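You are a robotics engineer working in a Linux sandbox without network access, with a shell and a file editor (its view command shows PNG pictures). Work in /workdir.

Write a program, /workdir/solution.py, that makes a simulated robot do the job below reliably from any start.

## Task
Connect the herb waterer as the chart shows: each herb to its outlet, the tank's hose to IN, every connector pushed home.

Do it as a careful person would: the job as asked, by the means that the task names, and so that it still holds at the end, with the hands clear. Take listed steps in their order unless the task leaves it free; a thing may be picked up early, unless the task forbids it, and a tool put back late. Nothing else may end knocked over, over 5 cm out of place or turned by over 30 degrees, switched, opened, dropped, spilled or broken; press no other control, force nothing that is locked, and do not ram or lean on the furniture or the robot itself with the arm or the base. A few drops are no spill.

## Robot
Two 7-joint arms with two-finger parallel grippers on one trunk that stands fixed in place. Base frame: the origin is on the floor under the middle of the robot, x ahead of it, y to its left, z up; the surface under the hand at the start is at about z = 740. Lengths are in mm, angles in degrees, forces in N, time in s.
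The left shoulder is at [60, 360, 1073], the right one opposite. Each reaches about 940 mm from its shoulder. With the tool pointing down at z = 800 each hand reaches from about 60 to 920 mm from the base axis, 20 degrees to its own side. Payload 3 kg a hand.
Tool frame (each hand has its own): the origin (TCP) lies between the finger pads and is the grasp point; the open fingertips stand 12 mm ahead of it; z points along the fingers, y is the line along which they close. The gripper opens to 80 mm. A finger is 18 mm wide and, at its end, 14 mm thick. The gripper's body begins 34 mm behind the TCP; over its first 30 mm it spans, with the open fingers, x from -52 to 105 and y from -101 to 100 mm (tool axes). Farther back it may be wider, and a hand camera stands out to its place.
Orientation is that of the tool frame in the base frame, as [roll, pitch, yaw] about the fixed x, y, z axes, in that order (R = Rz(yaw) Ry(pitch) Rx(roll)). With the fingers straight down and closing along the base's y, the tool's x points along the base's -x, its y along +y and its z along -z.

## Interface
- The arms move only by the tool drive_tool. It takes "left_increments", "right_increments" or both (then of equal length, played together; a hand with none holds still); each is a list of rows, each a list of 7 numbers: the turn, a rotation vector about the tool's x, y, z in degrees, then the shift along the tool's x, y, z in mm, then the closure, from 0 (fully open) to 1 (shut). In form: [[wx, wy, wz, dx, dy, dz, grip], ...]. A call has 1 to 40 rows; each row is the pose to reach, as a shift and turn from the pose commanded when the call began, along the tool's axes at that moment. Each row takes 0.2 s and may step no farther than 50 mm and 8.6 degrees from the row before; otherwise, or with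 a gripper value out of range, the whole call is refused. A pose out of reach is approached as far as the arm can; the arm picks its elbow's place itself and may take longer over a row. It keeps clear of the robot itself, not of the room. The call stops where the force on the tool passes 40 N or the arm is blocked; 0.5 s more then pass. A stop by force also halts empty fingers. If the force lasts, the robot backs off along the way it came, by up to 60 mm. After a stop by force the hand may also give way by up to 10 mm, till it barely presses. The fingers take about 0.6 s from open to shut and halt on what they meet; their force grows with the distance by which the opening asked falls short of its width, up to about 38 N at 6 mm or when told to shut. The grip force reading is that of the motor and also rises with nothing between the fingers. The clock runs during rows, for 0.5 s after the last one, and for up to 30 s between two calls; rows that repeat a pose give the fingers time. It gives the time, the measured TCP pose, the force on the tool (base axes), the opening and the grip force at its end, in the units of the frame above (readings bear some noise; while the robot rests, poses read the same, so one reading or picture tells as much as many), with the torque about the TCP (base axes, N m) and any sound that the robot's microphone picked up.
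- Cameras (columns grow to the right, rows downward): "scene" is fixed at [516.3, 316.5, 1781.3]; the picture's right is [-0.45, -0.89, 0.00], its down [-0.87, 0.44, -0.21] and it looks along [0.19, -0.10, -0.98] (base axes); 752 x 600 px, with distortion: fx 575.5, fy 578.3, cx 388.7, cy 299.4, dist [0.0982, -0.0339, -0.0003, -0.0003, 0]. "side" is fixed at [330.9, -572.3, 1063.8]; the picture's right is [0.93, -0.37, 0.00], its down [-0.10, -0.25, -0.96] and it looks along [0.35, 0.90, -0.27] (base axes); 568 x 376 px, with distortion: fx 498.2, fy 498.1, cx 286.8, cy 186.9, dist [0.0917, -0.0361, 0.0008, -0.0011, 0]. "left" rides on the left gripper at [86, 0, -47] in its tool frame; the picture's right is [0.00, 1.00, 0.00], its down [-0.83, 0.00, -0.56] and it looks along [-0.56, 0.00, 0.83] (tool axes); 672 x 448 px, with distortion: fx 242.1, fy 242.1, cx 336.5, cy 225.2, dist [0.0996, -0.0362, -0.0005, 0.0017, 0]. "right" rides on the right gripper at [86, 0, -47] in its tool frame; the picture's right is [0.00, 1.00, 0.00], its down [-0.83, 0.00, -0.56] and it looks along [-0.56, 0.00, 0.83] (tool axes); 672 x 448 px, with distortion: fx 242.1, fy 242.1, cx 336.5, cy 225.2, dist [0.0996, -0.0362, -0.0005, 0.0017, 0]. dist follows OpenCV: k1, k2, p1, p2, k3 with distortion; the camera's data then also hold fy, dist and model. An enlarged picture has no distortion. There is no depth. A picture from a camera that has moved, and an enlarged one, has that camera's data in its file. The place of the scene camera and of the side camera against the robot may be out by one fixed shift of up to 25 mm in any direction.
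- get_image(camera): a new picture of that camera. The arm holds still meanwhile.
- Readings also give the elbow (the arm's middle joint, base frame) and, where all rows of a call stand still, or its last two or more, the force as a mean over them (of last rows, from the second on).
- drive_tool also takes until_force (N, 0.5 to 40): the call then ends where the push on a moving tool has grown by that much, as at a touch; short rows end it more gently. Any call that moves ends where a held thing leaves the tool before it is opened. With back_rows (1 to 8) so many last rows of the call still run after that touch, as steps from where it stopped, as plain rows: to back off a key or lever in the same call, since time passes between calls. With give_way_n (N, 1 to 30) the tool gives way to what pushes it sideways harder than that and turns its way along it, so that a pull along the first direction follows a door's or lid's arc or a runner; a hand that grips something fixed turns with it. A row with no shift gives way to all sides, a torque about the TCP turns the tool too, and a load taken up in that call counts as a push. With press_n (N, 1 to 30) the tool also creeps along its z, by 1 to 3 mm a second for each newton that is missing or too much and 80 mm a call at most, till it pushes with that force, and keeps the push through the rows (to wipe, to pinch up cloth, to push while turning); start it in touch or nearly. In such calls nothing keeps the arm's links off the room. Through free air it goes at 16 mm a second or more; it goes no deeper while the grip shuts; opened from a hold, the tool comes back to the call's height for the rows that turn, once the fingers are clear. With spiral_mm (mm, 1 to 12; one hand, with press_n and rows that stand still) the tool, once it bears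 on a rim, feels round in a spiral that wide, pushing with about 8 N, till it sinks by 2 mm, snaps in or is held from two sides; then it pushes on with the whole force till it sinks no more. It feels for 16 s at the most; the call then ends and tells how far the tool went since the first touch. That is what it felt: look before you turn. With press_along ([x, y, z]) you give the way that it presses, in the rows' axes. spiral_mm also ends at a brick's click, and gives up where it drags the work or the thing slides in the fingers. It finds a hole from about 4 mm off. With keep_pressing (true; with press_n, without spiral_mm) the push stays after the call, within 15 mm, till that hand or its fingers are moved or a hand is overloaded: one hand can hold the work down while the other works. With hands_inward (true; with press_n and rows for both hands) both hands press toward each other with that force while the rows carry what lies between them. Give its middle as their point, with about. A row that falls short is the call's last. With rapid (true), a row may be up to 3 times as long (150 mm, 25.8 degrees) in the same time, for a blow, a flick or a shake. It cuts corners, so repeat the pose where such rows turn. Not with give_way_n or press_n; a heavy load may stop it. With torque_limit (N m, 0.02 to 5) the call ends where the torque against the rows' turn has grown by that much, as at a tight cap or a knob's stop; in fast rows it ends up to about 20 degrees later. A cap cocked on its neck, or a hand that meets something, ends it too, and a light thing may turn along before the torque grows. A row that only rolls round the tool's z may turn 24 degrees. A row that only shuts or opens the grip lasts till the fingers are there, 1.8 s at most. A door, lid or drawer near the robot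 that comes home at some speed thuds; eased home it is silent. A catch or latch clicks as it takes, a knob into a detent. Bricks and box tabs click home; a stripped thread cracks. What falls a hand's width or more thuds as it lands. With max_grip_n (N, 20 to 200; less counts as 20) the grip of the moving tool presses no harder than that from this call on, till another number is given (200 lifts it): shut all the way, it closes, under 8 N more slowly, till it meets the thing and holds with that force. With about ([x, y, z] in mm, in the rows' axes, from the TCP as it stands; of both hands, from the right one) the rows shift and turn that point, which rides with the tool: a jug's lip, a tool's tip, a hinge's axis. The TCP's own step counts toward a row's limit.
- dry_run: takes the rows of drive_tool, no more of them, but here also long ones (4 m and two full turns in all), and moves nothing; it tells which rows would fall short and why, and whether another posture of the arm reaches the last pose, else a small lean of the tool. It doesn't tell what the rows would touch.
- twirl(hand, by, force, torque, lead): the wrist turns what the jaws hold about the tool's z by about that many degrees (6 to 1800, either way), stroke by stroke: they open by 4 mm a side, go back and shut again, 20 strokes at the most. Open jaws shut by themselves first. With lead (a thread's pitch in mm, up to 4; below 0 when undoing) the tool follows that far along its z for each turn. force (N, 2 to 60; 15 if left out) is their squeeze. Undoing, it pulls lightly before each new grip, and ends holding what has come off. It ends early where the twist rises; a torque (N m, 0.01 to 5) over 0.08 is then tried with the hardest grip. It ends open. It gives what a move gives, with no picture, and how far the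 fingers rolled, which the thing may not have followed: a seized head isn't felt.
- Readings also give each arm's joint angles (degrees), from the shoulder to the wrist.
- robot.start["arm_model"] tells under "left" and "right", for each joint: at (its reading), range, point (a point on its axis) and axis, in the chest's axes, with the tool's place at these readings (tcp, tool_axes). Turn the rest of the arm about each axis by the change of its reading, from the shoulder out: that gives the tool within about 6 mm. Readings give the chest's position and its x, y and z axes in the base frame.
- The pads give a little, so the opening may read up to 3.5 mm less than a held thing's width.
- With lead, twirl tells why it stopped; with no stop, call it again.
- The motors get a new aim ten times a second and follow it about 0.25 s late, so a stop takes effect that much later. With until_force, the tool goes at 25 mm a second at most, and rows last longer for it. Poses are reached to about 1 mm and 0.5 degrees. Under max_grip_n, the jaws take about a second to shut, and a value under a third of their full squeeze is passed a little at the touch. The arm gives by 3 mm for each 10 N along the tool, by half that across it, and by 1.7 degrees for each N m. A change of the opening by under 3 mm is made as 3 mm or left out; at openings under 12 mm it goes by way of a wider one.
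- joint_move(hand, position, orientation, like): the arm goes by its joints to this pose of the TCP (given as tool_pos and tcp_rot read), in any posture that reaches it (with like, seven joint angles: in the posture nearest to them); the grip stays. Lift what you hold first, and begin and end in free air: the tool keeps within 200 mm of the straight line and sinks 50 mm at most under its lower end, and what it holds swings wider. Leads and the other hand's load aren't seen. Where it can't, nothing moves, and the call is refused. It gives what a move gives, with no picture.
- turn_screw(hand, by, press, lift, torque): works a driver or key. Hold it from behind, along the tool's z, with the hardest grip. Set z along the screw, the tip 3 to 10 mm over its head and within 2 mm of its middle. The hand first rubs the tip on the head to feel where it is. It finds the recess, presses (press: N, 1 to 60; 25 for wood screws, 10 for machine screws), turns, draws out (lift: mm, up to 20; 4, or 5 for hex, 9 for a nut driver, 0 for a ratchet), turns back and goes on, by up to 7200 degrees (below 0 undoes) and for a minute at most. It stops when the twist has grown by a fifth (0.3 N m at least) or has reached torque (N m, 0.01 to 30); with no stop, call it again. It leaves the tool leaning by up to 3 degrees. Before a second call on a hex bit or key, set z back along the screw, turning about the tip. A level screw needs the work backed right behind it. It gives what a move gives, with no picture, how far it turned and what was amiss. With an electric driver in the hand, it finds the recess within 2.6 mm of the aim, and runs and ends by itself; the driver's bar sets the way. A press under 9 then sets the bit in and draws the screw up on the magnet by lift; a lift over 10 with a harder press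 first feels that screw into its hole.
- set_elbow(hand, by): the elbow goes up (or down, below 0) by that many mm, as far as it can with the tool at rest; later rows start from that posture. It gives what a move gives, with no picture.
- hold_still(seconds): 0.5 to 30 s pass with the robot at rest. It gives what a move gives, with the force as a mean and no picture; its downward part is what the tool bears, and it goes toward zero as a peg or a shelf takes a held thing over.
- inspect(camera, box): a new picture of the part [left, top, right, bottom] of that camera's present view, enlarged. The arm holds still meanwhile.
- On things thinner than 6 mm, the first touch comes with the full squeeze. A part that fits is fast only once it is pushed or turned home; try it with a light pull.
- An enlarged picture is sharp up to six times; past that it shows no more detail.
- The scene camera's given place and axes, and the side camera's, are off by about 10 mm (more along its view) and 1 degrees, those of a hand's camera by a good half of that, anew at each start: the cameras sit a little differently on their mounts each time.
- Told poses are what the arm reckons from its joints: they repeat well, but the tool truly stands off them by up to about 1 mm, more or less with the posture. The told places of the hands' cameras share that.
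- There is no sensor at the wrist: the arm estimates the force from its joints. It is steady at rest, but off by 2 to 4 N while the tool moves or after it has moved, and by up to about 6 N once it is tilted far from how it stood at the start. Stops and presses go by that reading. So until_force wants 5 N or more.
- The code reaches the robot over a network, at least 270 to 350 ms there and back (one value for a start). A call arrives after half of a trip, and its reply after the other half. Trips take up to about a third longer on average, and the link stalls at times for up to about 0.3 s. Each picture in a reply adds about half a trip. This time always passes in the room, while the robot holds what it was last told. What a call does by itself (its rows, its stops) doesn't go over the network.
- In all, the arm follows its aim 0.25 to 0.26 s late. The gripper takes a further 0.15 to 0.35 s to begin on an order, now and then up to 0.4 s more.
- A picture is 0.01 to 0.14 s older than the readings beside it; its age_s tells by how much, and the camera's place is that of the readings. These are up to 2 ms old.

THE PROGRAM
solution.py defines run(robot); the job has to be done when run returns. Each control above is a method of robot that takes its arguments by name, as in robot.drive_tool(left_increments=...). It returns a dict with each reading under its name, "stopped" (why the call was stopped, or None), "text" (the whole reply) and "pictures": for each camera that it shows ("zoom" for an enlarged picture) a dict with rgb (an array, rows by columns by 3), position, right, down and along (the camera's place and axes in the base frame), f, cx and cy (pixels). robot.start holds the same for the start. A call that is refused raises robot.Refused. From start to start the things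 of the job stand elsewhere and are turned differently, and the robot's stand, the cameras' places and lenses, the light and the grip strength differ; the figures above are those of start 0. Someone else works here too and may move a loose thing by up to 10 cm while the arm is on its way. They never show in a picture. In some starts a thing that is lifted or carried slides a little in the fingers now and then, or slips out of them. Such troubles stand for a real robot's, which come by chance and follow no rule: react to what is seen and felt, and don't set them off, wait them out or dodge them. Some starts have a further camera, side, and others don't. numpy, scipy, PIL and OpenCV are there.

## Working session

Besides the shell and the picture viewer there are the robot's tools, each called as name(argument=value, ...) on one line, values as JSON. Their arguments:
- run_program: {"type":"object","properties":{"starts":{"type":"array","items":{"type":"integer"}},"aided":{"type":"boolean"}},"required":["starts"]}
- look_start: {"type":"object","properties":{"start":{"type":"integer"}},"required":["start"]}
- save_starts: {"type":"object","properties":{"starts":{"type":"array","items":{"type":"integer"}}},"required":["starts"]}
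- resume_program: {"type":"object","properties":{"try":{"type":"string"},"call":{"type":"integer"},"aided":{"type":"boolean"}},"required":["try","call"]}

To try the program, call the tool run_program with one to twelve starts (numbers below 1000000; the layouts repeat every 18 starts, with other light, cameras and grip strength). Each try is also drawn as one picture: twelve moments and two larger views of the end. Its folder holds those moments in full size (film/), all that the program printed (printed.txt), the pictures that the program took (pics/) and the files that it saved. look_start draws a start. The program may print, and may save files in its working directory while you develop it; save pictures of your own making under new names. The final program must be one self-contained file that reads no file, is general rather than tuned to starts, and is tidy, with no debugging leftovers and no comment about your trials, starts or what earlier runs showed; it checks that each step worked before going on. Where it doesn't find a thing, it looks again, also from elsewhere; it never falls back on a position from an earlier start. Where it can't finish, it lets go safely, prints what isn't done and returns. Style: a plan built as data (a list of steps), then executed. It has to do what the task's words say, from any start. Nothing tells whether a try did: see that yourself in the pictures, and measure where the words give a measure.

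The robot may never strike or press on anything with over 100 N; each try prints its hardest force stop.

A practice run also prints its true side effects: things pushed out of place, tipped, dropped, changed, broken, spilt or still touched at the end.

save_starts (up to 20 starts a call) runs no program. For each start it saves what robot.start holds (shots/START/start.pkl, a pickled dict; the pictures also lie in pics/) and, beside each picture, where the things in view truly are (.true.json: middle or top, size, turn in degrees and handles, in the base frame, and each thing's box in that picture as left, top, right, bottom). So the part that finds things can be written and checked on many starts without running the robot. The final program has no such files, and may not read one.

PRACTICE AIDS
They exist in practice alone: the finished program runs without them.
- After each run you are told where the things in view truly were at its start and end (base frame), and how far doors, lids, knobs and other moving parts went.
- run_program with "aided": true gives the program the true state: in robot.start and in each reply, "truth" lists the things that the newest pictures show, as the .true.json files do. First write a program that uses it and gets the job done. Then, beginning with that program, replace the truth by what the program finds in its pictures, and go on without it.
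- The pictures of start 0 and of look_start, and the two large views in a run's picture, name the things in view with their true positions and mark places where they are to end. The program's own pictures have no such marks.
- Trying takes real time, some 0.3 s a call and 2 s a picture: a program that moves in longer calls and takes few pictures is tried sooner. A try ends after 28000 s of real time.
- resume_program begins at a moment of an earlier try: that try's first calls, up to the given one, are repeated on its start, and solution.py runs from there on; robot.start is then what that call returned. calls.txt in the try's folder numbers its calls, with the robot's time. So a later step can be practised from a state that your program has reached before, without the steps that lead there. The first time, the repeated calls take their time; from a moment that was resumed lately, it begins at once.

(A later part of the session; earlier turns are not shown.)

```bash
cd /workdir && cat src/p5_trace.py src/p7_plan.py src/dev_tail.py
```

```text
# ------------------------------------------------------------------- tubes

TUBE_LENGTH = 554.0
STRIDE = 5.0
TURNS = np.radians([0, -3, 3, -7, 7, -12, 12, -19, 19, -28, 28])
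NO_PATH = 90.0


def spread_along(survey, likeness, places, ways, raised):
    """A beam search along a tube from these places and bearings (in radians), which lie `raised` over a
    lying tube. It pays for leaving the black and for bending, and yields its states at each stride."""
    falling_for, height = 20.0 + 2.8 * raised, raised
    costs, history = np.zeros(len(ways)), []
    for count in range(1, int((TUBE_LENGTH + 45) / STRIDE)):
        lower = raised * (0.5 + 0.5 * np.cos(np.pi * min(count * STRIDE / falling_for, 1.0)))
        stride, height = np.sqrt(STRIDE ** 2 - (height - lower) ** 2), lower
        parents = np.repeat(np.arange(len(ways)), len(TURNS))
        turns = np.tile(TURNS, len(ways))
        ways = ways[parents] + turns
        steps = stride * np.column_stack([np.cos(ways), np.sin(ways)])
        points = np.column_stack([places[parents] + steps, np.full(len(ways), survey.row.table + TUBE_RADIUS + height)])
        halfway = points - np.column_stack([steps / 2, np.zeros(len(ways))])
        black = sample(likeness, survey.pixels(np.stack([halfway, points]))).mean(axis=0)
        costs = costs[parents] + 2.5 * (1 - black) + 5.0 * turns ** 2
        order = np.argsort(costs)
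        cells = np.round(np.column_stack([points[order, :2] / 1.5, ways[order] / 0.1])).astype(np.int64)
        kept = order[np.sort(np.unique(cells @ [1 << 32, 1 << 16, 1], return_index=True)[1])[:700]]
        kept = kept[costs[kept] < costs[kept[0]] + 25]
        places, ways, costs = points[kept, :2], ways[kept], costs[kept]
        history.append((points[kept], parents[kept]))
        yield places, ways, costs, history


def follow_tube(survey, start, goals, likeness):
    """For each goal the cost and the points of the likeliest tube of the known length from the start's
    boot to the goal's."""
    raised = start.position[2] - survey.row.table - TUBE_RADIUS
    places = start.point(TAIL)[None, :2] + np.outer([0, -1.5, 1.5], heading(start.yaw + 90)[:2])
    best = [(NO_PATH, None)] * len(goals)
    for places, ways, costs, history in spread_along(survey, likeness, places, np.full(3, np.radians(start.yaw + 180)), raised):
        length = len(history) * STRIDE
        for index, goal in enumerate(goals if length >= TUBE_LENGTH - 50 else ()):
            gaps = goal.point(TAIL)[:2] - places
            ahead, beside = gaps @ goal.axis[:2], gaps @ heading(goal.yaw + 90)[:2]
            totals = (costs + (beside / 3) ** 2 + (np.maximum(np.abs(ahead) - 4, 0) / 2) ** 2
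                      + (wrap(np.degrees(ways) - goal.yaw) / 20) ** 2
                      + ((length + ahead - TUBE_LENGTH) / (4.0 + 0.2 * raised)) ** 2)
            if totals.min() < best[index][0]:
                best[index] = (totals.min(), path_to(totals.argmin(), history))
    return best


def hanging_tube(survey):
    """The points on the table, from the edge on, of a tube whose connector hangs over the edge, or None."""
    for colour in ("green", "blue"):
        coloured = ((tint(cv2.GaussianBlur(survey.rgb, (0, 0), 0.7), colour) > 0.05) & survey.beyond).astype(np.uint8)
        crowding = cv2.GaussianBlur(coloured.astype(np.float32), (0, 0), 3.0)
        if crowding.max() > 0.4:
            start = survey.points(np.array(np.unravel_index(crowding.argmax(), crowding.shape)[::-1]))
            likeness = survey.middles if colour == "green" else cv2.blur(survey.cords.astype(np.float32), (5, 5))
            ways = np.radians(survey.row.yaw + np.arange(-100, 101, 5))
            search = spread_along(survey, np.maximum(likeness, np.float32(0.7) * coloured), np.tile(start[:2], (len(ways), 1)), ways, 0.0)
            path = path_to(0, next(islice(search, 70, None))[-1])
            path = path[survey.row.measure(path)[:, 0] < survey.edge - 10]
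            if len(path) > 20:
                return path
    return None


def path_to(state, history):
    path = []
    for points, parents in reversed(history):
        path.append(points[state])
        state = parents[state]
    return np.array(path[::-1])


@dataclass
class Tube:
    """Two connectors that seem joined, how sure that is, and the tube's points from the first on."""
    ends: tuple
    sureness: float
    path: np.ndarray

    def other_end(self, end):
        return self.ends[self.ends[0] is end]

    def path_from(self, end):
        return self.path if end is self.ends[0] else self.path[::-1]


def pairings(indices):
    """All ways to pair an even number of indices."""
    if not indices:
        return [[]]
    first, rest = indices[0], indices[1:]
    return [[(first, other)] + more for other in rest for more in pairings([k for k in rest if k != other])]


def recognise(earlier, present):
    """For each earlier connector the index of the present one that it is, and how sure that is."""
    def unlikeness(a, b):
        moved = np.linalg.norm(a.position - b.position) / 4 + abs(wrap(a.yaw - b.yaw)) / 12
        return 4.0 * np.log1p(moved ** 2)

    costs = np.array([[unlikeness(a, b) for b in present] + [40.0] * len(earlier) for a in earlier])
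    rows, columns = linear_sum_assignment(costs)
    known = {}
    for index, match in zip(rows, columns):
        if match < len(present):
            barred = costs.copy()
            barred[index, match] = 1e3
            known[earlier[index]] = match, barred[linear_sum_assignment(barred)].sum() - costs[rows, columns].sum()
    return known


def find_tubes(survey, ends, earlier_tubes):
    """Pairs the ends by the tubes that are seen now, and by which of them were joined before."""
    likeness = survey.middles.copy()
    for connector in survey.connectors:
        likeness = np.maximum(likeness, np.float32(0.6) * cv2.dilate(survey.silhouette(connector), disc_kernel(2)))
    count = len(ends) + len(ends) % 2
    costs, paths = np.full((count, count), NO_PATH), {}
    for a, start in enumerate(ends[:-1]):
        for b, (cost, path) in enumerate(follow_tube(survey, start, ends[a + 1:], likeness), a + 1):
            costs[a, b], paths[a, b] = cost, np.zeros((0, 3)) if path is None else path
    known = recognise([end for tube in earlier_tubes for end in tube.ends], ends) if earlier_tubes else {}
    for tube in earlier_tubes:
        if all(end in known for end in tube.ends):
            (a, sure_of_a), (b, sure_of_b) = sorted(known[end] for end in tube.ends)
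            costs[a, b] -= min(tube.sureness, sure_of_a, sure_of_b, 30.0)
    ways = np.array(pairings(list(range(count))))
    totals = costs[ways[..., 0], ways[..., 1]].sum(axis=1)
    tubes = []
    for a, b in ways[totals.argmin()]:
        if b < len(ends):
            without = totals[~np.all(ways == (a, b), axis=2).any(axis=1)]
            tubes.append(Tube((ends[a], ends[b]), without.min(initial=totals.min() + NO_PATH) - totals.min(), paths[a, b]))
    return tubes


# -------------------------------------------------------------------- plan

# For each step in each round: so many moves at most, and so many that fail.
ROUNDS, MOVES, FAILURES = 2, 14, 4


@dataclass
class Step:
    """One connection: the sockets that the ends of one tube, or the hose's one end, go into."""
    name: str
    colour: str
    sockets: tuple

    def is_plugged(self, worker):
        return all(socket in worker.plugged for socket in self.sockets)


def make_plan(row, pairs, inlet):
    """The hose comes first; then the tubes, the short spans before those that will lie over them."""
    pots = sorted(pot for pot, _ in pairs)
    outlets = sorted(outlet for _, outlet in pairs)
    plan = [Step("the tank's hose to IN", "blue", (inlet,))]
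    for pot, outlet in sorted(pairs, key=lambda pair: np.linalg.norm(row.sockets[pair[0]] - row.sockets[pair[1]])):
        plan.append(Step(f"pot {pots.index(pot) + 1} to outlet {outlets.index(outlet) + 1} (from the left)",
                         "green", tuple(sorted((pot, outlet)))))
    return plan


def choose_first_end(worker, survey, step):
    """The end of a loose tube to begin a step with, and its socket. The outermost tube is best, as it
    need not be drawn across the others, and the end whose move leaves the other one lying."""
    def left_to_right(tube):
        return zip(sorted(tube.ends, key=lambda end: -end.position @ worker.row.left), step.sockets)

    def merit(tube):
        out = worker.row.measure(np.vstack([tube.path, *(end.position for end in tube.ends)]))[:, 0].mean()
        ready = sum(worker.direct_grip(end, socket, survey) is not None for end, socket in left_to_right(tube))
        return out + 30 * ready + 10 * min(tube.sureness, 15)

    def upset(choice):
        end, socket = choice
        span = np.linalg.norm(worker.row.sockets[socket] - tube.other_end(end).position)
        at_edge = worker.row.measure(end.position)[0] > survey.edge - 30
        return abs(span - 520) + 100 * (worker.direct_grip(end, socket, survey) is None) - 100 * at_edge

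    loose = [tube for tube in worker.tubes if all(end in survey.connectors for end in tube.ends)]
    if not loose:
        raise Trouble("no loose tube is in sight")
    tube = max(loose, key=merit)
    return min(left_to_right(tube), key=upset)


def next_move(worker, survey, step):
    """The connector and the socket that a step goes on with."""
    done = [worker.plugged[socket] for socket in step.sockets if socket in worker.plugged]
    if step.colour == "blue":
        choices = [each for each in survey.connectors if each.colour == "blue"]
    elif done:
        choices = [tube.other_end(done[0]) for tube in worker.tubes if done[0] in tube.ends]
    else:
        return choose_first_end(worker, survey, step)
    if not choices or choices[0] not in survey.connectors:
        raise Trouble("the connector is not in sight")
    return choices[0], next(socket for socket in step.sockets if socket not in worker.plugged)


def advance(worker, step, plan):
    """Does the next thing that a step needs: plugs a connector in, or makes that possible and safe."""
    survey = worker.survey([socket for each in plan if not each.is_plugged(worker)
                            for socket in each.sockets if socket in worker.plugged])
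    if worker.push_box_back() or worker.haul_in(survey):
        return
    connector, socket = next_move(worker, survey, step)
    note("MOVE", step.name[:17], socket, worker.row.measure(connector.position), round(connector.yaw), [round(t.sureness) for t in worker.tubes], len(survey.connectors), survey.edge)
    if step.colour == "green" and worker.clear_edge(survey, connector):
        return
    grip, tube = worker.direct_grip(connector, socket, survey), worker.tube_of(connector)
    if grip is None:
        worker.make_ready(connector, socket, survey)
        return
    home = worker.plug(grip, socket)
    if tube:
        tube.ends = tuple(home if end is connector else end for end in tube.ends)
    worker.seat(socket)


def attempt(worker, name, action, *arguments):
    """Runs an action and tells whether it worked; if not, the hand lets go."""
    try:
        action(*arguments)
    except Trouble as trouble:
        print(f"{name}: {trouble}")
        worker.let_go(worker.active)
        return False
    return True


def execute(worker, plan):
    """Makes the connections and then checks every one; gives the steps that are not done."""
    left_over = plan
    for _ in range(ROUNDS):
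        for step in left_over:
            outcomes = []
            while not step.is_plugged(worker) and len(outcomes) < MOVES and outcomes.count(False) < FAILURES:
                outcomes.append(attempt(worker, step.name, advance, worker, step, plan))
            if step.is_plugged(worker):
                ends = {worker.plugged[socket] for socket in step.sockets}
                worker.tubes = [tube for tube in worker.tubes if not ends & set(tube.ends)]
        names = {socket: step.name for step in plan for socket in step.sockets}
        home = {socket for socket in sorted(worker.plugged) if attempt(worker, names[socket], worker.seat, socket)}
        left_over = [step for step in plan if not home >= set(step.sockets)]
        if not left_over:
            break
    return left_over


def run(robot):
    worker = Worker(robot)
    try:
        worker.find_sockets()
        pairs, inlet = worker.read_chart()
        left_over = execute(worker, make_plan(worker.row, pairs, inlet))
        print("Not done: " + "; ".join(step.name for step in left_over) if left_over else "All connectors are home.")
    except Trouble as trouble:
        print(f"Not done: {trouble}")
    for arm in worker.arms:
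        worker.park(arm)

# ---- development only
import pickle, time, traceback, sys
np.set_printoptions(precision=1, suppress=True, linewidth=220)
LOG, NOTES, EVENTS, W = [], {}, [], [None]
_corrected = Arm.corrected
def _logged(self, picture):
    view = _corrected(self, picture)
    f = sys._getframe(2)
    while f.f_code.co_name.startswith('<'): f = f.f_back
    w = W[0]
    LOG.append(dict(hand=self.name, tag=f.f_code.co_name, view={k: v for k, v in vars(view).items() if k != 'rgb'},
                    pose=vars(self.pose), opening=self.opening, clock=self.link.readings.get('clock'), truth=self.link.readings.get('truth'),
                    calls=CALLS[0], sockets=None if w.row is None else w.row.sockets.copy(), plugged={k: c.colour for k, c in w.plugged.items()}))
    return view
Arm.corrected = _logged
CALLS = [0]
LIMIT = 2200
_call = Link.call
def _counted(self, control, **a):
    CALLS[0] += 1
    if W[0].arms[0].link.readings['clock'] > LIMIT: raise SystemError('time limit')
    r = _call(self, control, **a)
    if control not in ('inspect', 'get_image'):
        h = 'right' if 'right_increments' in a or a.get('hand') == 'right' else 'left'
        extra = [l for l in r['text'].split('\n') if not l.startswith(('left_', 'right_', 'chest', 'clock', 'truth'))]
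        f = sys._getframe(1); names = []
        while f and len(names) < 5: names.append(f.f_code.co_name); f = f.f_back
        TRACE.append(f"{CALLS[0]} t{r.get('clock')} {'<'.join(names)} {h} {r.get(h+'_tool_pos')} {r.get(h+'_tcp_rot')} F{r.get(h+'_force')} o{r.get(h+'_opening')} J{r.get(h+'_joint angles')} E{r.get(h+'_elbow')} {r.get('stopped')} {' '.join(extra)[:400]}")
    return r
TRACE = []
Link.call = _counted
def _fmt(x):
    if isinstance(x, Arm):
        return f"{x.name} {W[0].row.measure(x.pose.position)} {x.pose.angles} F{x.force} o{x.opening}"
    if isinstance(x, dict): return ' '.join(_fmt(v) for v in x.values())
    if isinstance(x, float): return f"{x:.2f}"
    return str(x)
def note(*a):
    line = f"[{CALLS[0]} p{len(LOG)} t{W[0].arms[0].link.readings['clock']:.0f}] " + ' '.join(_fmt(x) for x in a)
    EVENTS.append(line)
_print = print
def print(*a):
    note('PRINT', *a); _print(*a)
_init = Worker.__init__
RESUME = None
def _winit(self, robot):
    W[0] = self
    if not RESUME:
        _init(self, robot)
        NOTES['first'] = {a.name: (vars(a.first_pose), vars(a.first_view)) for a in self.arms}
        return
    old = pickle.load(open(f'/workdir/runs/{RESUME[0]}/log.pkl', 'rb')); n = old['notes']
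    s0 = pickle.load(open('/workdir/shots/0/start.pkl', 'rb'))
    robot.start['pictures'] = s0['pictures']
    _init(self, robot)
    for a in self.arms:
        a.mount = n['mounts'][a.name]
        if 'first' in n: a.first_pose, a.first_view = Pose(**n['first'][a.name][0]), View(**n['first'][a.name][1])
        else: a.first_pose = Pose(np.zeros(3))
        if a.opening < 17: a.asked_opening = 0.0
    NOTES['first'] = {a.name: (vars(a.first_pose), vars(a.first_view)) for a in self.arms}
    self.row, self.boxes = Row(n['sockets'].copy()), [[0, 1, 2], [3, 4, 5, 6, 7, 8], [9, 10]]
    last = [e for e in old['log'] if e['calls'] <= RESUME[1]][-1]
    self.active = self.arms[last['hand'] == 'right']
    if 'sockets' in last: self.row.sockets[:] = last['sockets']
    self.plugged = {k: self.home_of(k, c) for k, c in last['plugged'].items()}
    self.find_sockets = lambda: None
    self.read_chart = lambda: ([(0, 5), (1, 7), (2, 3), (9, 6), (10, 4)], 8)
    CALLS[0] = RESUME[1]
Worker.__init__ = _winit
_run = run
EXPERIMENT = None
def run(robot):
    try:
        (EXPERIMENT or _run)(robot)
    except Exception:
        print(traceback.format_exc())
    finally:
        w = W[0]
        if w.row is not None: NOTES.update(sockets=next((e['sockets'] for e in LOG if e['sockets'] is not None), w.row.sockets), mounts={a.name: a.mount for a in w.arms})
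        pickle.dump(dict(log=LOG, notes=NOTES), open('log.pkl', 'wb'))
        open('trace.txt', 'w').write('\n'.join(TRACE) + '\n')
        open('events.txt', 'w').write('\n'.join(EVENTS) + '\n')
```

```bash
cd /workdir && sed -n 1,330p src/p6_skills.py
```

```text
# ------------------------------------------------------------------ skills

# The hand leans back and grips a connector's rear, which keeps its motor out of the plants.
GRIP_TILT, GRIP_BACK = 28.0, 9.0
# Heights of the tool over the table: fingertips just over the table, or just over the tubes.
DEEP, HIGH = 15.7, 20.5
# The widest gap at which a connector counts as home.
FLUSH = 0.55
GRIP_OPENING, TUBE_OPENING = 22.0, 15.0
FINGER_WIDTH, FINGER_THICKNESS, FINGER_AHEAD = 18.0, 14.0, 12.0
FLYING_HEIGHT, CARRY_HEIGHT, CARRY_OUT = 170.0, 80.0, 135.0
PLANT_HEIGHT, TANK_HEIGHT, TANK_OUT = 150.0, 120.0, 16.0

# The places on the hand that come nearest to things, in the tool's frame.
CAMERA_POINTS = np.array([(x, y, z) for y in np.linspace(-24, 24, 7) for x, z in ((94, -45), (111, -66))], float)
HAND_POINTS = np.array(
    [(x, y, z) for y in np.linspace(-101, 101, 21) for x, z in ((-13, -34), (13, -34), (-18, -42), (18, -42))]
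    + [(-52, y, z) for y in (-40, 0, 40) for z in (-43, -81)] + list(CAMERA_POINTS), float)


def finger_prints(pose, inner, outer):
    """Points that cover the fingertips' way, from `inner` to `outer` on both sides of the tool."""
    return pose.to_base([(x, side * y, FINGER_AHEAD) for x in np.linspace(-0.55, 0.55, 10) * FINGER_WIDTH
                         for y in np.linspace(inner, outer, 10) for side in (-1, 1)])


def gap_to(connector, points):
    """How far points are from a connector, seen from above."""
    offsets = (points - connector.position)[:, :2]
    along, across = offsets @ heading(connector.yaw)[:2], np.abs(offsets @ heading(connector.yaw + 90)[:2])
    return min(np.hypot(np.maximum(np.maximum(first - along, along - last), 0), np.maximum(across - half, 0)).min()
               for first, last, half in ((-FRONT, FRONT, HALF_WIDTH), (TAIL, FRONT + PIN_LENGTH, 3.0)))


@dataclass
class Grip:
    """How to take a connector: by its body, `back` behind its middle, or by its tube at a given pose."""
    connector: Connector
    rise: float
    back: float = GRIP_BACK
    tilt: float = GRIP_TILT
    turn: float = 0.0
    on_tube: Pose = None
    arm: Arm = None

    @property
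    def opening(self):
        return TUBE_OPENING if self.on_tube else GRIP_OPENING

    def pose(self, connector=None):
        """The hand's pose, for the connector where it lies or in another place."""
        if self.on_tube:
            return self.on_tube.shifted(connector.position - self.connector.position) if connector else self.on_tube
        connector = connector or self.connector
        return Pose(connector.point(-self.back) + (self.rise - HALF_WIDTH) * UP, connector.yaw + self.turn, self.tilt)


@dataclass
class Held:
    """A connector between the fingers: its middle in the tool's frame, and its pitch less the hand's tilt."""
    colour: str
    position: np.ndarray
    lean: float

    @classmethod
    def of(cls, connector, pose):
        return cls(connector.colour, pose.to_tool(connector.position), connector.pitch - pose.tilt)

    def connector(self, pose):
        return Connector(self.colour, pose.to_base(self.position), pose.yaw, pose.tilt + self.lean, pose.roll)

    def pose_for(self, connector):
        """The hand's pose that puts it there, as nearly as the hand's camera and motor allow."""
        pose = Pose(np.zeros(3), connector.yaw, float(np.clip(-self.lean, GRIP_TILT - 4, GRIP_TILT + 7)))
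        return pose.shifted(connector.point(FRONT + PIN_LENGTH) - self.connector(pose).point(FRONT + PIN_LENGTH))


class Worker:
    """The robot, what it knows of the equipment, and its skills."""

    def __init__(self, robot):
        link = Link(robot)
        self.arms = [Arm(link, name) for name in SIDE]
        self.active = None
        self.row = None
        self.boxes = []
        self.pushed_back = []
        self.plugged = {}
        self.tubes = []
        self.failed_at = []

    # Getting about.

    def rise(self, arm):
        safe = (self.row.table if self.row else NOMINAL_TABLE) + FLYING_HEIGHT
        if arm.pose.position[2] < safe - 40:
            arm.glide(arm.pose.at_height(safe))

    def park(self, arm):
        rest = Pose(np.array([350.0, arm.side * 430.0, 1080.0]))
        if not arm.is_at(rest, 6.0):
            self.rise(arm)
            arm.swing(rest)

    def use(self, arm):
        """Clears the way for an arm by parking the other."""
        for other in self.arms:
            if other is not arm:
                self.park(other)
        self.active = arm
        return arm

    def fly(self, arm, pose):
        """Takes an empty hand to a pose, high over everything on the way."""
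        self.rise(self.use(arm))
        arm.swing(pose.at_height(max(pose.position[2], self.row.table + FLYING_HEIGHT)))
        if not arm.is_at(pose, 6.0):
            arm.move(pose)

    def hand_is_clear(self, pose, margin=5.0):
        """Whether the hand keeps off the boxes, the tank and the plugged connectors."""
        out, along, height = self.row.measure(pose.to_base(HAND_POINTS)).T
        out, height = out - self.row.front_at(along) - margin, height - margin
        alongs = self.row.measure(self.row.sockets)[:, 1]
        hits = (out < 0) & (height < PLANT_HEIGHT) & (along < alongs[0] + 55 + margin)
        hits |= (out < TANK_OUT) & (height < TANK_HEIGHT) & (along < alongs[-1] - 60 + margin)
        for socket in self.plugged:
            hits |= (out < 40) & (height < SOCKET_HEIGHT + HALF_WIDTH) & (np.abs(along - alongs[socket]) < 8 + margin)
        return not hits.any()

    # Finding things.

    def find_sockets(self):
        """Finds the row of sockets and calibrates both hand cameras on it."""
        left = self.use(self.arms[0])
        line = []
        for x, y, z in ((400, 130, 1050), (330, 60, 1080), (450, 200, 1020), (330, 200, 1050)):
            pose = Pose(np.array([x, y, z], float), 0.0, 10.0)
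            left.swing(pose)
            views = [left.look_at(np.array([x + 250, y + aside, NOMINAL_TABLE + 40]), 2) for aside in (-300, 0, 300)]
            line = socket_chain([point for view in views for point in spot_sockets(view, NOMINAL_TABLE)])
            if len(line) == SOCKET_COUNT:
                break
        else:
            raise Trouble(f"{len(line)} sockets are in sight, not {SOCKET_COUNT}")
        row, views = Row(line), {}
        for arm, middle, far in zip(self.arms, (60, -190), (230, -110)):
            self.use(arm)
            views[arm.name] = []
            for out, along, height, yaw, tilt, roll in (
                    (130, 0, 170, 0, -20, 0), (140, 0, 150, 0, 0, 0), (130, -120 * arm.side, 130, 35 * arm.side, 10, 0),
                    (130, 0, 140, 0, 10, 25), (130, 0, 140, 0, 10, -25), (100, 0, 100, 0, 20, 0),
                    (130, 120 * arm.side, 130, -35 * arm.side, 10, 0), (120, far, 130, 0, 10, 0)):
                arm.swing(Pose(row.point(out, middle + along, height), row.yaw + yaw, tilt, roll))
                views[arm.name].append(arm.look())
        self.row, mounts = adjust_bundle(row, views)
        for arm in self.arms:
            arm.mount = mounts[arm.name]

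    def read_chart(self):
        """The sockets that the chart joins; they also tell which sockets share a box."""
        row, arm = self.row, self.arms[0]
        for out, along, height in ((150, 0, 340), (180, 40, 290), (130, -30, 370)):
            self.fly(arm, Pose(row.point(out, along, height), row.yaw, 42.0))
            chart = arm.look_at(row.point(-180, 0, 170), 2)
            labels = [arm.look_at(row.point(0, aside, 60), 2.5) for aside in (250, -30, -270)]
            try:
                pairs, inlet = read_chart(chart, labels, row)
            except Trouble:
                continue
            is_pot = np.isin(np.arange(SOCKET_COUNT), [pot for pot, _ in pairs])
            self.boxes = [box.tolist() for box in np.split(np.arange(SOCKET_COUNT), np.flatnonzero(np.diff(is_pot)) + 1)]
            return pairs, inlet
        raise Trouble("the chart could not be read")

    def survey(self, open_sockets):
        """Maps the table and pairs the loose green connectors and those in these sockets."""
        row, arm = self.row, self.active
        pose = Pose(row.point(175, -10, 430), row.yaw, -8.0)
        arm = arm if arm.posture_for(pose) else self.arms[arm is self.arms[0]]
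        self.fly(arm, pose)
        views = [arm.look()] + [arm.look_at(row.point(135, along, 0), 2.6) for along in (-400, -135, 135, 400)]
        self.follow_boxes(views)
        survey = Survey(views, self.row, self.plugged.values())
        ends = [*(self.plugged[socket] for socket in open_sockets),
                *(each for each in survey.connectors if each.colour == "green")][:12]
        self.tubes = find_tubes(survey, ends, self.tubes) if len(ends) > 1 else []
        return survey

    def follow_boxes(self, views):
        """Notices where a box has been moved."""
        discs = np.array([disc for view in views for disc in spot_sockets(view, self.row.table)]).reshape(-1, 3)
        for box in self.boxes:
            others = np.delete(self.row.sockets, box, axis=0)
            own = discs[np.linalg.norm(discs[:, None] - others, axis=2).min(axis=1) > 12]
            places = match_box(self.row.sockets[box], [box.index(each) for each in self.free_sockets(box)], own)
            if np.linalg.norm(places - self.row.sockets[box], axis=1).max() > 5.0:
                note("moved", box, (places - self.row.sockets[box]).T[:2].ravel())
                self.place_box(box, places)
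                self.row = Row(self.row.sockets)
                self.pushed_back = [each for each in self.pushed_back if each != box]

    def place_box(self, box, places):
        self.row.sockets[box] = places
        for socket, connector in self.plugged.items():
            vars(connector).update(vars(self.home_of(socket, connector.colour)))

    def free_sockets(self, box):
        return [socket for socket in box if socket not in self.plugged]

    def box_of(self, socket):
        return next(box for box in self.boxes if socket in box)

    def home_of(self, socket, colour):
        """A connector as it sits in a socket."""
        box = self.box_of(socket)
        yaw = Row(self.row.sockets[box]).yaw if len(box) > 1 else self.row.yaw
        return Connector(colour, self.row.sockets[socket] - FRONT * heading(yaw), yaw)

    # Choosing how.

    def arms_for(self, pose):
        """The arms that reach a pose, the one that is more at ease there first."""
        return sorted((arm for arm in self.arms if arm.posture_for(pose)), key=lambda arm: arm.strain(pose))

    def has_room(self, grip, survey):
        """Whether the hand can come down and shut there without meeting anything else."""
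        pose, half = grip.pose(), TUBE_RADIUS if grip.on_tube else HALF_WIDTH
        outer = grip.opening / 2 + FINGER_THICKNESS
        prints, camera = finger_prints(pose, half + 2.5, outer), pose.to_base(CAMERA_POINTS)
        others = [other for other in survey.connectors if other is not grip.connector or grip.on_tube]
        low = np.vstack([prints, camera[camera[:, 2] < self.row.table + 2 * HALF_WIDTH + 0.5]])
        if any(gap_to(other, low) < 0.5 for other in others) or not self.hand_is_clear(pose):
            return False
        if not grip.on_tube and survey.cords_at(finger_prints(pose, 0.0, 4.0) * [1, 1, 0] + (self.row.table + 14) * UP) > 10:
            return False
        return grip.rise == HIGH or survey.cords_at(prints) <= 3

    def workable(self, grips, survey):
        """Those of the grips that there is room for, once for each arm that reaches them."""
        for grip in grips:
            place = grip.pose().position
            if all(np.linalg.norm(place - failed) > 6.0 for failed in self.failed_at) and self.has_room(grip, survey):
                yield from (replace(grip, arm=arm) for arm in self.arms_for(grip.pose()))

    def direct_grip(self, connector, socket, survey):
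        """The best grip by a hand that can take the connector straight to the socket, or None."""
        home = self.home_of(socket, connector.colour)
        grips = self.workable([Grip(connector, DEEP), Grip(connector, HIGH, GRIP_BACK - 1.5)], survey)
        return next((grip for grip in grips if grip.arm.posture_for(grip.pose(home).shifted(5 * home.axis))), None)

    def tube_grips(self, connector, path):
        """The grips along these points of a connector's tube."""
        for before, point, after, turn in ((*points, turn) for points in zip(path, path[2:], path[4:]) for turn in (0, 180)):
            pose = Pose(point, bearing(before - after) + turn, 12.0).at_height(self.row.table + 14.4)
            yield Grip(connector, DEEP, on_tube=pose.shifted(-1.0 * heading(pose.yaw)))

    def any_grips(self, connector, survey):
        """The grips by which a connector can at least be moved: on its body, then on its tube."""
        grips = [Grip(connector, rise, back if turn == 0 else -back, 20.0, turn)
                 for back in (3.0, -4.0, 9.0, -11.0) for rise in (DEEP, HIGH) for turn in (0.0, 180.0)]
        return self.workable([*grips, *self.tube_grips(connector, self.path_of(connector)[2:54])], survey)

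    def tube_of(self, connector):
        return next((tube for tube in self.tubes if connector in tube.ends), None)

    def path_of(self, connector):
        """The points of a connector's tube from its boot on; where that is not traced, its first stretch."""
        tube = self.tube_of(connector)
        if tube and len(tube.path):
            return tube.path_from(connector)
        return np.array([connector.point(TAIL - STRIDE * count) for count in range(1, 13)])

    def free_place(self, grip, survey, socket):
        """A near place with room round it where a gripped connector can be laid, and taken to its socket from."""
        row, old, tube = self.row, grip.connector, self.tube_of(grip.connector)
        anchor = tube.other_end(old).position if tube else row.sockets[-1]
        others = sum((survey.silhouette(other) for other in survey.connectors if other is not old), np.uint8(0) * survey.cords)
        room, open_table = (cv2.distanceTransform((busy == 0).astype(np.uint8), cv2.DIST_L2, 3)
                            for busy in (others, survey.cords))
        backward = unit((grip.pose().position - old.position) * [1, 1, 0]) if grip.on_tube else None
        places = []
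        for out, along, turn in product(range(115, 216, 10), range(-450, 451, 10), [0] if grip.on_tube else [0, -25, 25]):
            new = Connector(old.colour, row.point(out, along, HALF_WIDTH), old.yaw + turn)
            way = new.position - old.position
            if np.linalg.norm(way) > 20 and (backward is None or way @ backward > 0.5 * np.linalg.norm(way)):
                pixels = survey.pixels([new.point(ahead) for ahead in (-12, 0, 12)])
                places.append((np.linalg.norm(way) / 5 + abs(turn) / 5 - min(sample(room, pixels).min(), 36)
                               - 0.5 * min(sample(open_table, pixels).min(), 12), new))
        for _, new in sorted(places, key=lambda place: place[0]):
            again = Grip(new, HIGH)
            takers = [arm for arm in self.arms if socket is None or arm.posture_for(again.pose(self.home_of(socket, old.colour)))]
            if (np.linalg.norm(new.position - anchor) < max(np.linalg.norm(old.position - anchor), 520.0)
                    and grip.arm.posture_for(grip.pose(new)) and self.hand_is_clear(grip.pose(new))
                    and self.hand_is_clear(again.pose(), 12.0)
                    and any(arm.posture_for(again.pose().shifted(-20 * arm.side * row.left)) for arm in takers)):
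                return new
        return None

    def rake_start(self, connector, survey):
        """An arm and a pose for its shut fingers between the boxes and a connector or its tube, or None."""
        row = self.row
        places = [(connector.point(-4), HALF_WIDTH, 19.5)] + [(point, TUBE_RADIUS, 15.8) for point in self.path_of(connector)[1:30]]
        for (place, half, height), tilt in product(places, (22.0, 28.0)):
            start = Pose(place + (half + 8) * row.inward, row.yaw, tilt).at_height(row.table + height)
            prints = finger_prints(start, 0.0, FINGER_THICKNESS)
            arms = self.arms_for(start)
            if arms and self.hand_is_clear(start, 2.0) and all(gap_to(each, prints) > 0.5 for each in survey.connectors):
                return arms[0], start
        return None

    # Handling.

    def take(self, grip):
        """Looks closely at a connector and grips it; gives it as it then lies."""
        arm, connector = grip.arm, grip.connector
        pose = arm.posture_for(grip.pose())
        arm.asked_opening = grip.opening
        self.fly(arm, pose.shifted(95 * UP))
        self.failed_at.append(pose.position)
        if not grip.on_tube:
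            views = [arm.look_at(connector.position, 3)]
            arm.move(pose.shifted(40 * UP))
            views.append(arm.look_at(connector.position, 2.5))
            connector, agreeing = fit_connector(connector, views, [4, 4, 1, 8, 3, 10], 5.0)
            note("close", self.row.measure(connector.position), connector.yaw, connector.pitch, agreeing)
            if agreeing < 0.45:
                raise Trouble("the connector is not as it was seen")
```

```bash
cd /workdir && sed -n 331,800p src/p6_skills.py
```

```text
            aim = grip.pose(connector)
            pose = replace(aim, yaw=pose.yaw + wrap(aim.yaw - pose.yaw))
            pose = pose.at_height(max(pose.position[2] - 0.5, self.row.table + grip.rise))
        arm.settle(pose.shifted(18 * UP))
        if arm.glide(pose, speed=30.0, until_force=12.0) and arm.pose.position[2] > pose.position[2] + 2.0:
            raise Trouble("the fingers came down on something")
        arm.set_opening(0.0)
        note("gripped", arm)
        self.check_grip(grip)
        self.failed_at.clear()
        return connector

    @staticmethod
    def check_grip(grip):
        least, most = (2.0, 8.0) if grip.on_tube else (12.0, 16.5)
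        if not least < grip.arm.opening < most:
            raise Trouble(f"the {grip.arm.name} hand's opening of {grip.arm.opening:.1f} mm shows a bad grip")

    def carry(self, grip, pose):
        """Lifts a gripped connector and takes it to a pose, keeping the hand's body away from the boxes."""
        arm, row = grip.arm, self.row
        start, goal = row.measure([arm.pose.position, pose.position])
        lead = np.clip(goal[1] - start[1], -50, 50)
        arm.move(arm.pose.at_height(row.table + CARRY_HEIGHT), speed=80.0)
        self.check_grip(grip)
        arm.move(replace(arm.pose, position=row.point(max(start[0], CARRY_OUT), start[1] + lead, CARRY_HEIGHT)),
                 replace(pose, position=row.point(max(goal[0], CARRY_OUT), goal[1], CARRY_HEIGHT)),
                 pose.at_height(row.table + CARRY_HEIGHT), pose, speed=120.0)
        self.check_grip(grip)

    def sight(self, grip, held, socket):
        """Measures, from both sides of the socket, where its box stands now and how the connector is held."""
        arm, home, box = grip.arm, self.home_of(socket, held.colour), self.box_of(socket)
        hover = held.pose_for(home).shifted(-40 * home.axis + 30 * UP)
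        aside = 32 * self.row.left * np.sign((arm.pose.position - hover.position) @ self.row.left)
        self.carry(grip, hover.shifted(aside))
        views = [arm.look_at(home.point(FRONT), 1.4)]
        arm.move(hover.shifted(-aside), speed=100.0)
        views.append(arm.look_at(home.point(FRONT), 1.4))
        old = self.row.sockets[socket].copy()
        self.place_box(box, follow_box(self.row, box, self.free_sockets(box), views))
        guess = held.connector(arm.pose)
        connector, agreeing = fit_connector(guess, [arm.look_at(guess.position, 3)], [0.15, 1, 2, 0.5, 4, 1])
        note("held", connector.position - guess.position, wrap(connector.yaw - guess.yaw), connector.pitch, guess.pitch, agreeing,
             "box", self.row.sockets[socket] - old, wrap(self.home_of(socket, "").yaw - home.yaw))
        self.check_grip(grip)
        if agreeing < 0.45 or abs(connector.pitch) > 12:
            raise Trouble("the connector has slipped in the fingers")
        return Held.of(connector, arm.pose)

    @staticmethod
    def push(arm, pose, axis, force):
        """Pushes along an axis with this force at most and tells how far short of a pose the tool ends."""
        short = (pose.position - arm.pose.position) @ axis
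        arm.shift(np.linspace(0, short + 24, 41)[1:, None] * axis, until_force=force)
        note("push", force, [l for l in arm.link.readings["text"].split("\n") if l.startswith("heard")], arm.pose.position - pose.position, arm.pose.tilt - pose.tilt, arm.force, arm.reading("moment"))
        return (pose.position - arm.pose.position) @ axis

    def plug(self, grip, socket):
        """Takes a connector to a socket and pushes it home."""
        arm, lying = grip.arm, self.take(grip)
        held = Held.of(lying, arm.pose)
        held = self.sight(grip, replace(held, position=held.position * [1, 0, 1]), socket)
        home = self.home_of(socket, held.colour)
        pose = held.pose_for(home)
        arm.move(pose.shifted(-18 * home.axis + 24 * UP), pose.shifted(-15 * home.axis), speed=60.0)
        arm.settle(pose.shifted(-12 * home.axis))
        if self.push(arm, pose, home.axis, 30.0) > PIN_LENGTH - 3.5:
            arm.shift([np.zeros(3)] * 3, press_n=12.0, spiral_mm=4.0, press_along=(home.axis @ arm.pose.axes).tolist())
            note("spiral", arm.pose.position - pose.position, arm.link.readings["text"][:300])
            if self.push(arm, pose, home.axis, 28.0) > PIN_LENGTH - 3.5:
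                arm.glide(arm.pose.shifted(-15 * home.axis), speed=30.0)
                raise Trouble("the pin does not go into the socket")
        self.plugged[socket] = home
        self.release(arm, home)
        return home

    @staticmethod
    def release(arm, home):
        arm.set_opening(GRIP_OPENING)
        arm.move(arm.pose.shifted(25 * UP - 4 * home.axis), speed=50.0)

    def gap_at(self, arm, home):
        """Looks, if need be again from elsewhere, how far a plugged connector stands off its socket."""
        for back, height, tilt in ((45, 95, 10.0), (30, 125, 5.0)):
            pose = Pose(home.point(-back) + height * UP, home.yaw, tilt)
            if np.linalg.norm(arm.pose.position - pose.position) > 150:
                self.fly(arm, pose)
            else:
                arm.move(arm.pose.at_height(max(arm.pose.position[2], home.position[2] + 60)), pose, speed=150.0)
            gap = gap_at_socket(arm.look_at(home.point(FRONT), 4), home)
            note("gap", gap)
            if gap is not None:
                return gap
        return None

    def seat(self, socket):
        """Makes sure that a plugged connector is home. One that is not hangs down a little, so it is
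        gripped as it hangs, levelled and pushed again."""
        home = self.plugged[socket]
        grip = Grip(home, DEEP - 1.0)
        pose = grip.pose()
        arm = self.use(next(arm for arm in (self.active, *self.arms) if arm.posture_for(pose.shifted(5 * home.axis))))
        arm.asked_opening = GRIP_OPENING
        for droop, force in ((3.0, 32.0), (1.0, 35.0), (5.0, 35.0), (None, None)):
            gap = self.gap_at(arm, home)
            if gap is None:
                del self.plugged[socket]
                raise Trouble("the connector has not stayed in its socket")
            if gap < FLUSH:
                return
            if force is None:
                raise Trouble(f"the connector stays {gap:.1f} mm short of home")
            hanging = replace(home, position=home.point(FRONT - gap + 0.5) - FRONT * heading(home.yaw, droop), pitch=droop)
            start = replace(grip.pose(hanging), tilt=GRIP_TILT + droop)
            arm.move(start.shifted(30 * UP), speed=100.0)
            arm.glide(start, speed=30.0, until_force=12.0)
            arm.set_opening(0.0)
            note("regrip", arm)
            arm.glide(pose.shifted((0.5 - gap) * home.axis))
            note("level", arm, arm.reading("moment"))
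            self.push(arm, pose, home.axis, force)
            self.release(arm, home)

    def let_go(self, arm):
        """Puts down whatever a hand may hold and raises it."""
        if arm.opening > 2.0 and arm.asked_opening == 0.0:
            out, along, height = self.row.measure(arm.pose.position)
            if height > 30:
                arm.glide(replace(arm.pose, position=self.row.point(max(out, CARRY_OUT - 20), along, height)), speed=80.0)
                arm.glide(arm.pose.at_height(self.row.table + HIGH + 1.0), speed=60.0, until_force=12.0)
        arm.set_opening(max(GRIP_OPENING, arm.opening + 4.0))
        arm.glide(arm.pose.at_height(max(arm.pose.position[2], self.row.table + 120)), speed=80.0)

    def rake(self, connector, arm, start):
        """Draws a connector that lies too near the boxes for the hand out toward the robot."""
        row = self.row
        stroke = np.clip(135 - row.measure(connector.position)[0], 25, 80) + 6
        arm.asked_opening = 0.0
        self.fly(arm, start.shifted(35 * UP))
        arm.glide(start, speed=30.0, until_force=12.0)
        arm.glide(arm.pose.shifted(-stroke * row.inward), speed=50.0)
        arm.move(arm.pose.shifted(3 * row.inward + 50 * UP), speed=80.0)

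    def relay(self, grip, new):
        """Lays a connector in a new place."""
        arm = grip.arm
        self.take(grip)
        pose = replace(grip.pose(new), yaw=arm.pose.yaw + wrap(new.yaw - grip.connector.yaw))
        lift = (10.0 if grip.on_tube else 25.0) * UP
        arm.move(arm.pose.shifted(lift), pose.shifted(lift), speed=80.0)
        arm.glide(pose.shifted(2.0 * UP), speed=30.0, until_force=12.0)
        self.let_go(arm)

    def move_aside(self, connector, grips, survey, socket=None):
        """Lays a connector in a free place, if one of the grips allows that, and tells whether it did."""
        for grip in islice(grips, 6):
            new = self.free_place(grip, survey, socket)
            if new:
                note("relay", socket, grip.arm.name, grip.rise, grip.back, grip.turn, bool(grip.on_tube), self.row.measure(grip.pose().position), self.row.measure(new.position), new.yaw)
                self.relay(grip, new)
                vars(connector).update(vars(new))
                return True
        return False

    def make_ready(self, connector, socket, survey):
        """Moves a connector that cannot be plugged in as it lies, or else the neighbour that hems it in."""
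        beside_boxes = not self.hand_is_clear(Grip(connector, HIGH).pose(), 7.0) and abs(connector.axis @ self.row.left) > 0.6
        if beside_boxes and self.row.measure(connector.position)[0] < 160:
            start = self.rake_start(connector, survey)
            if start:
                note("rake", self.row.measure(start[1].position), start[0].name)
                self.rake(connector, *start)
                return
        nearest = sorted(survey.connectors, key=lambda other: np.linalg.norm(other.position - connector.position))
        if not any(self.move_aside(each, self.any_grips(each, survey), survey, socket if each is connector else None)
                   for each in nearest[:3]):
            self.failed_at.clear()
            raise Trouble("there is no room to take the connector")

    # Chores: each tells whether it found something to do.

    def push_box_back(self):
        """Pushes a box that stands out of line against the batten behind, so that it won't give way to a plug."""
        row = self.row
        outs = row.measure(row.sockets)[:, 0]
        boxes = [box for box in self.boxes if box not in self.pushed_back and self.free_sockets(box)]
        if np.ptp(outs) < 5.0 or not boxes:
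            return False
        box = max(boxes, key=lambda box: outs[box].max())
        self.pushed_back.append(box)
        socket = min(row.sockets[self.free_sockets(box)], key=lambda each: np.linalg.norm(each - row.sockets[box].mean(axis=0)))
        start = Pose(socket - 28 * row.inward + 2 * UP, row.yaw, 40.0)
        arm = next(iter(self.arms_for(start.shifted(40 * row.inward))), self.arms[0])
        arm.asked_opening = 0.0
        self.fly(arm, start.shifted(-20 * row.inward + 30 * UP))
        arm.move(start, speed=80.0)
        stopped = arm.glide(start.shifted((40 + 2 * np.ptp(outs)) * row.inward), speed=8.0, until_force=17.0)
        note("pushed back", box, stopped, arm.pose.position - start.position, arm.force)
        arm.move(arm.pose.shifted(-20 * row.inward), speed=60.0)
        return True

    def haul_in(self, survey):
        """Draws a connector that hangs over the table's edge back by its tube."""
        missing = len(survey.connectors) + len(self.plugged) < SOCKET_COUNT
        path = hanging_tube(survey) if missing else None
        for grip in self.workable(self.tube_grips(None, path[:-12]), survey) if path is not None else ():
            held = np.linalg.norm(path - grip.pose().position, axis=1).argmin()
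            out, along, _ = self.row.measure(path[min(held + 30, len(path) - 1)])
            goal = replace(grip.pose(), position=self.row.point(np.clip(out, 115, 150), along, 50))
            if grip.arm.posture_for(goal):
                note("haul", grip.arm.name, self.row.measure([path[0], grip.pose().position, goal.position]).ravel(), goal.yaw)
                self.take(grip)
                goal = replace(goal, yaw=grip.arm.pose.yaw)
                grip.arm.glide(grip.arm.pose.at_height(goal.position[2]), goal, speed=60.0)
                note("hauled", grip.arm)
                self.let_go(grip.arm)
                return True
        return False

    def clear_edge(self, survey, but):
        """Lays a connector further in that other tubes could sweep off the table."""
        return any(self.move_aside(each, (grip for grip in self.any_grips(each, survey) if not grip.on_tube), survey)
                   for each in survey.connectors
                   if each is not but and self.row.measure(each.position)[0] > survey.edge - 30)
```

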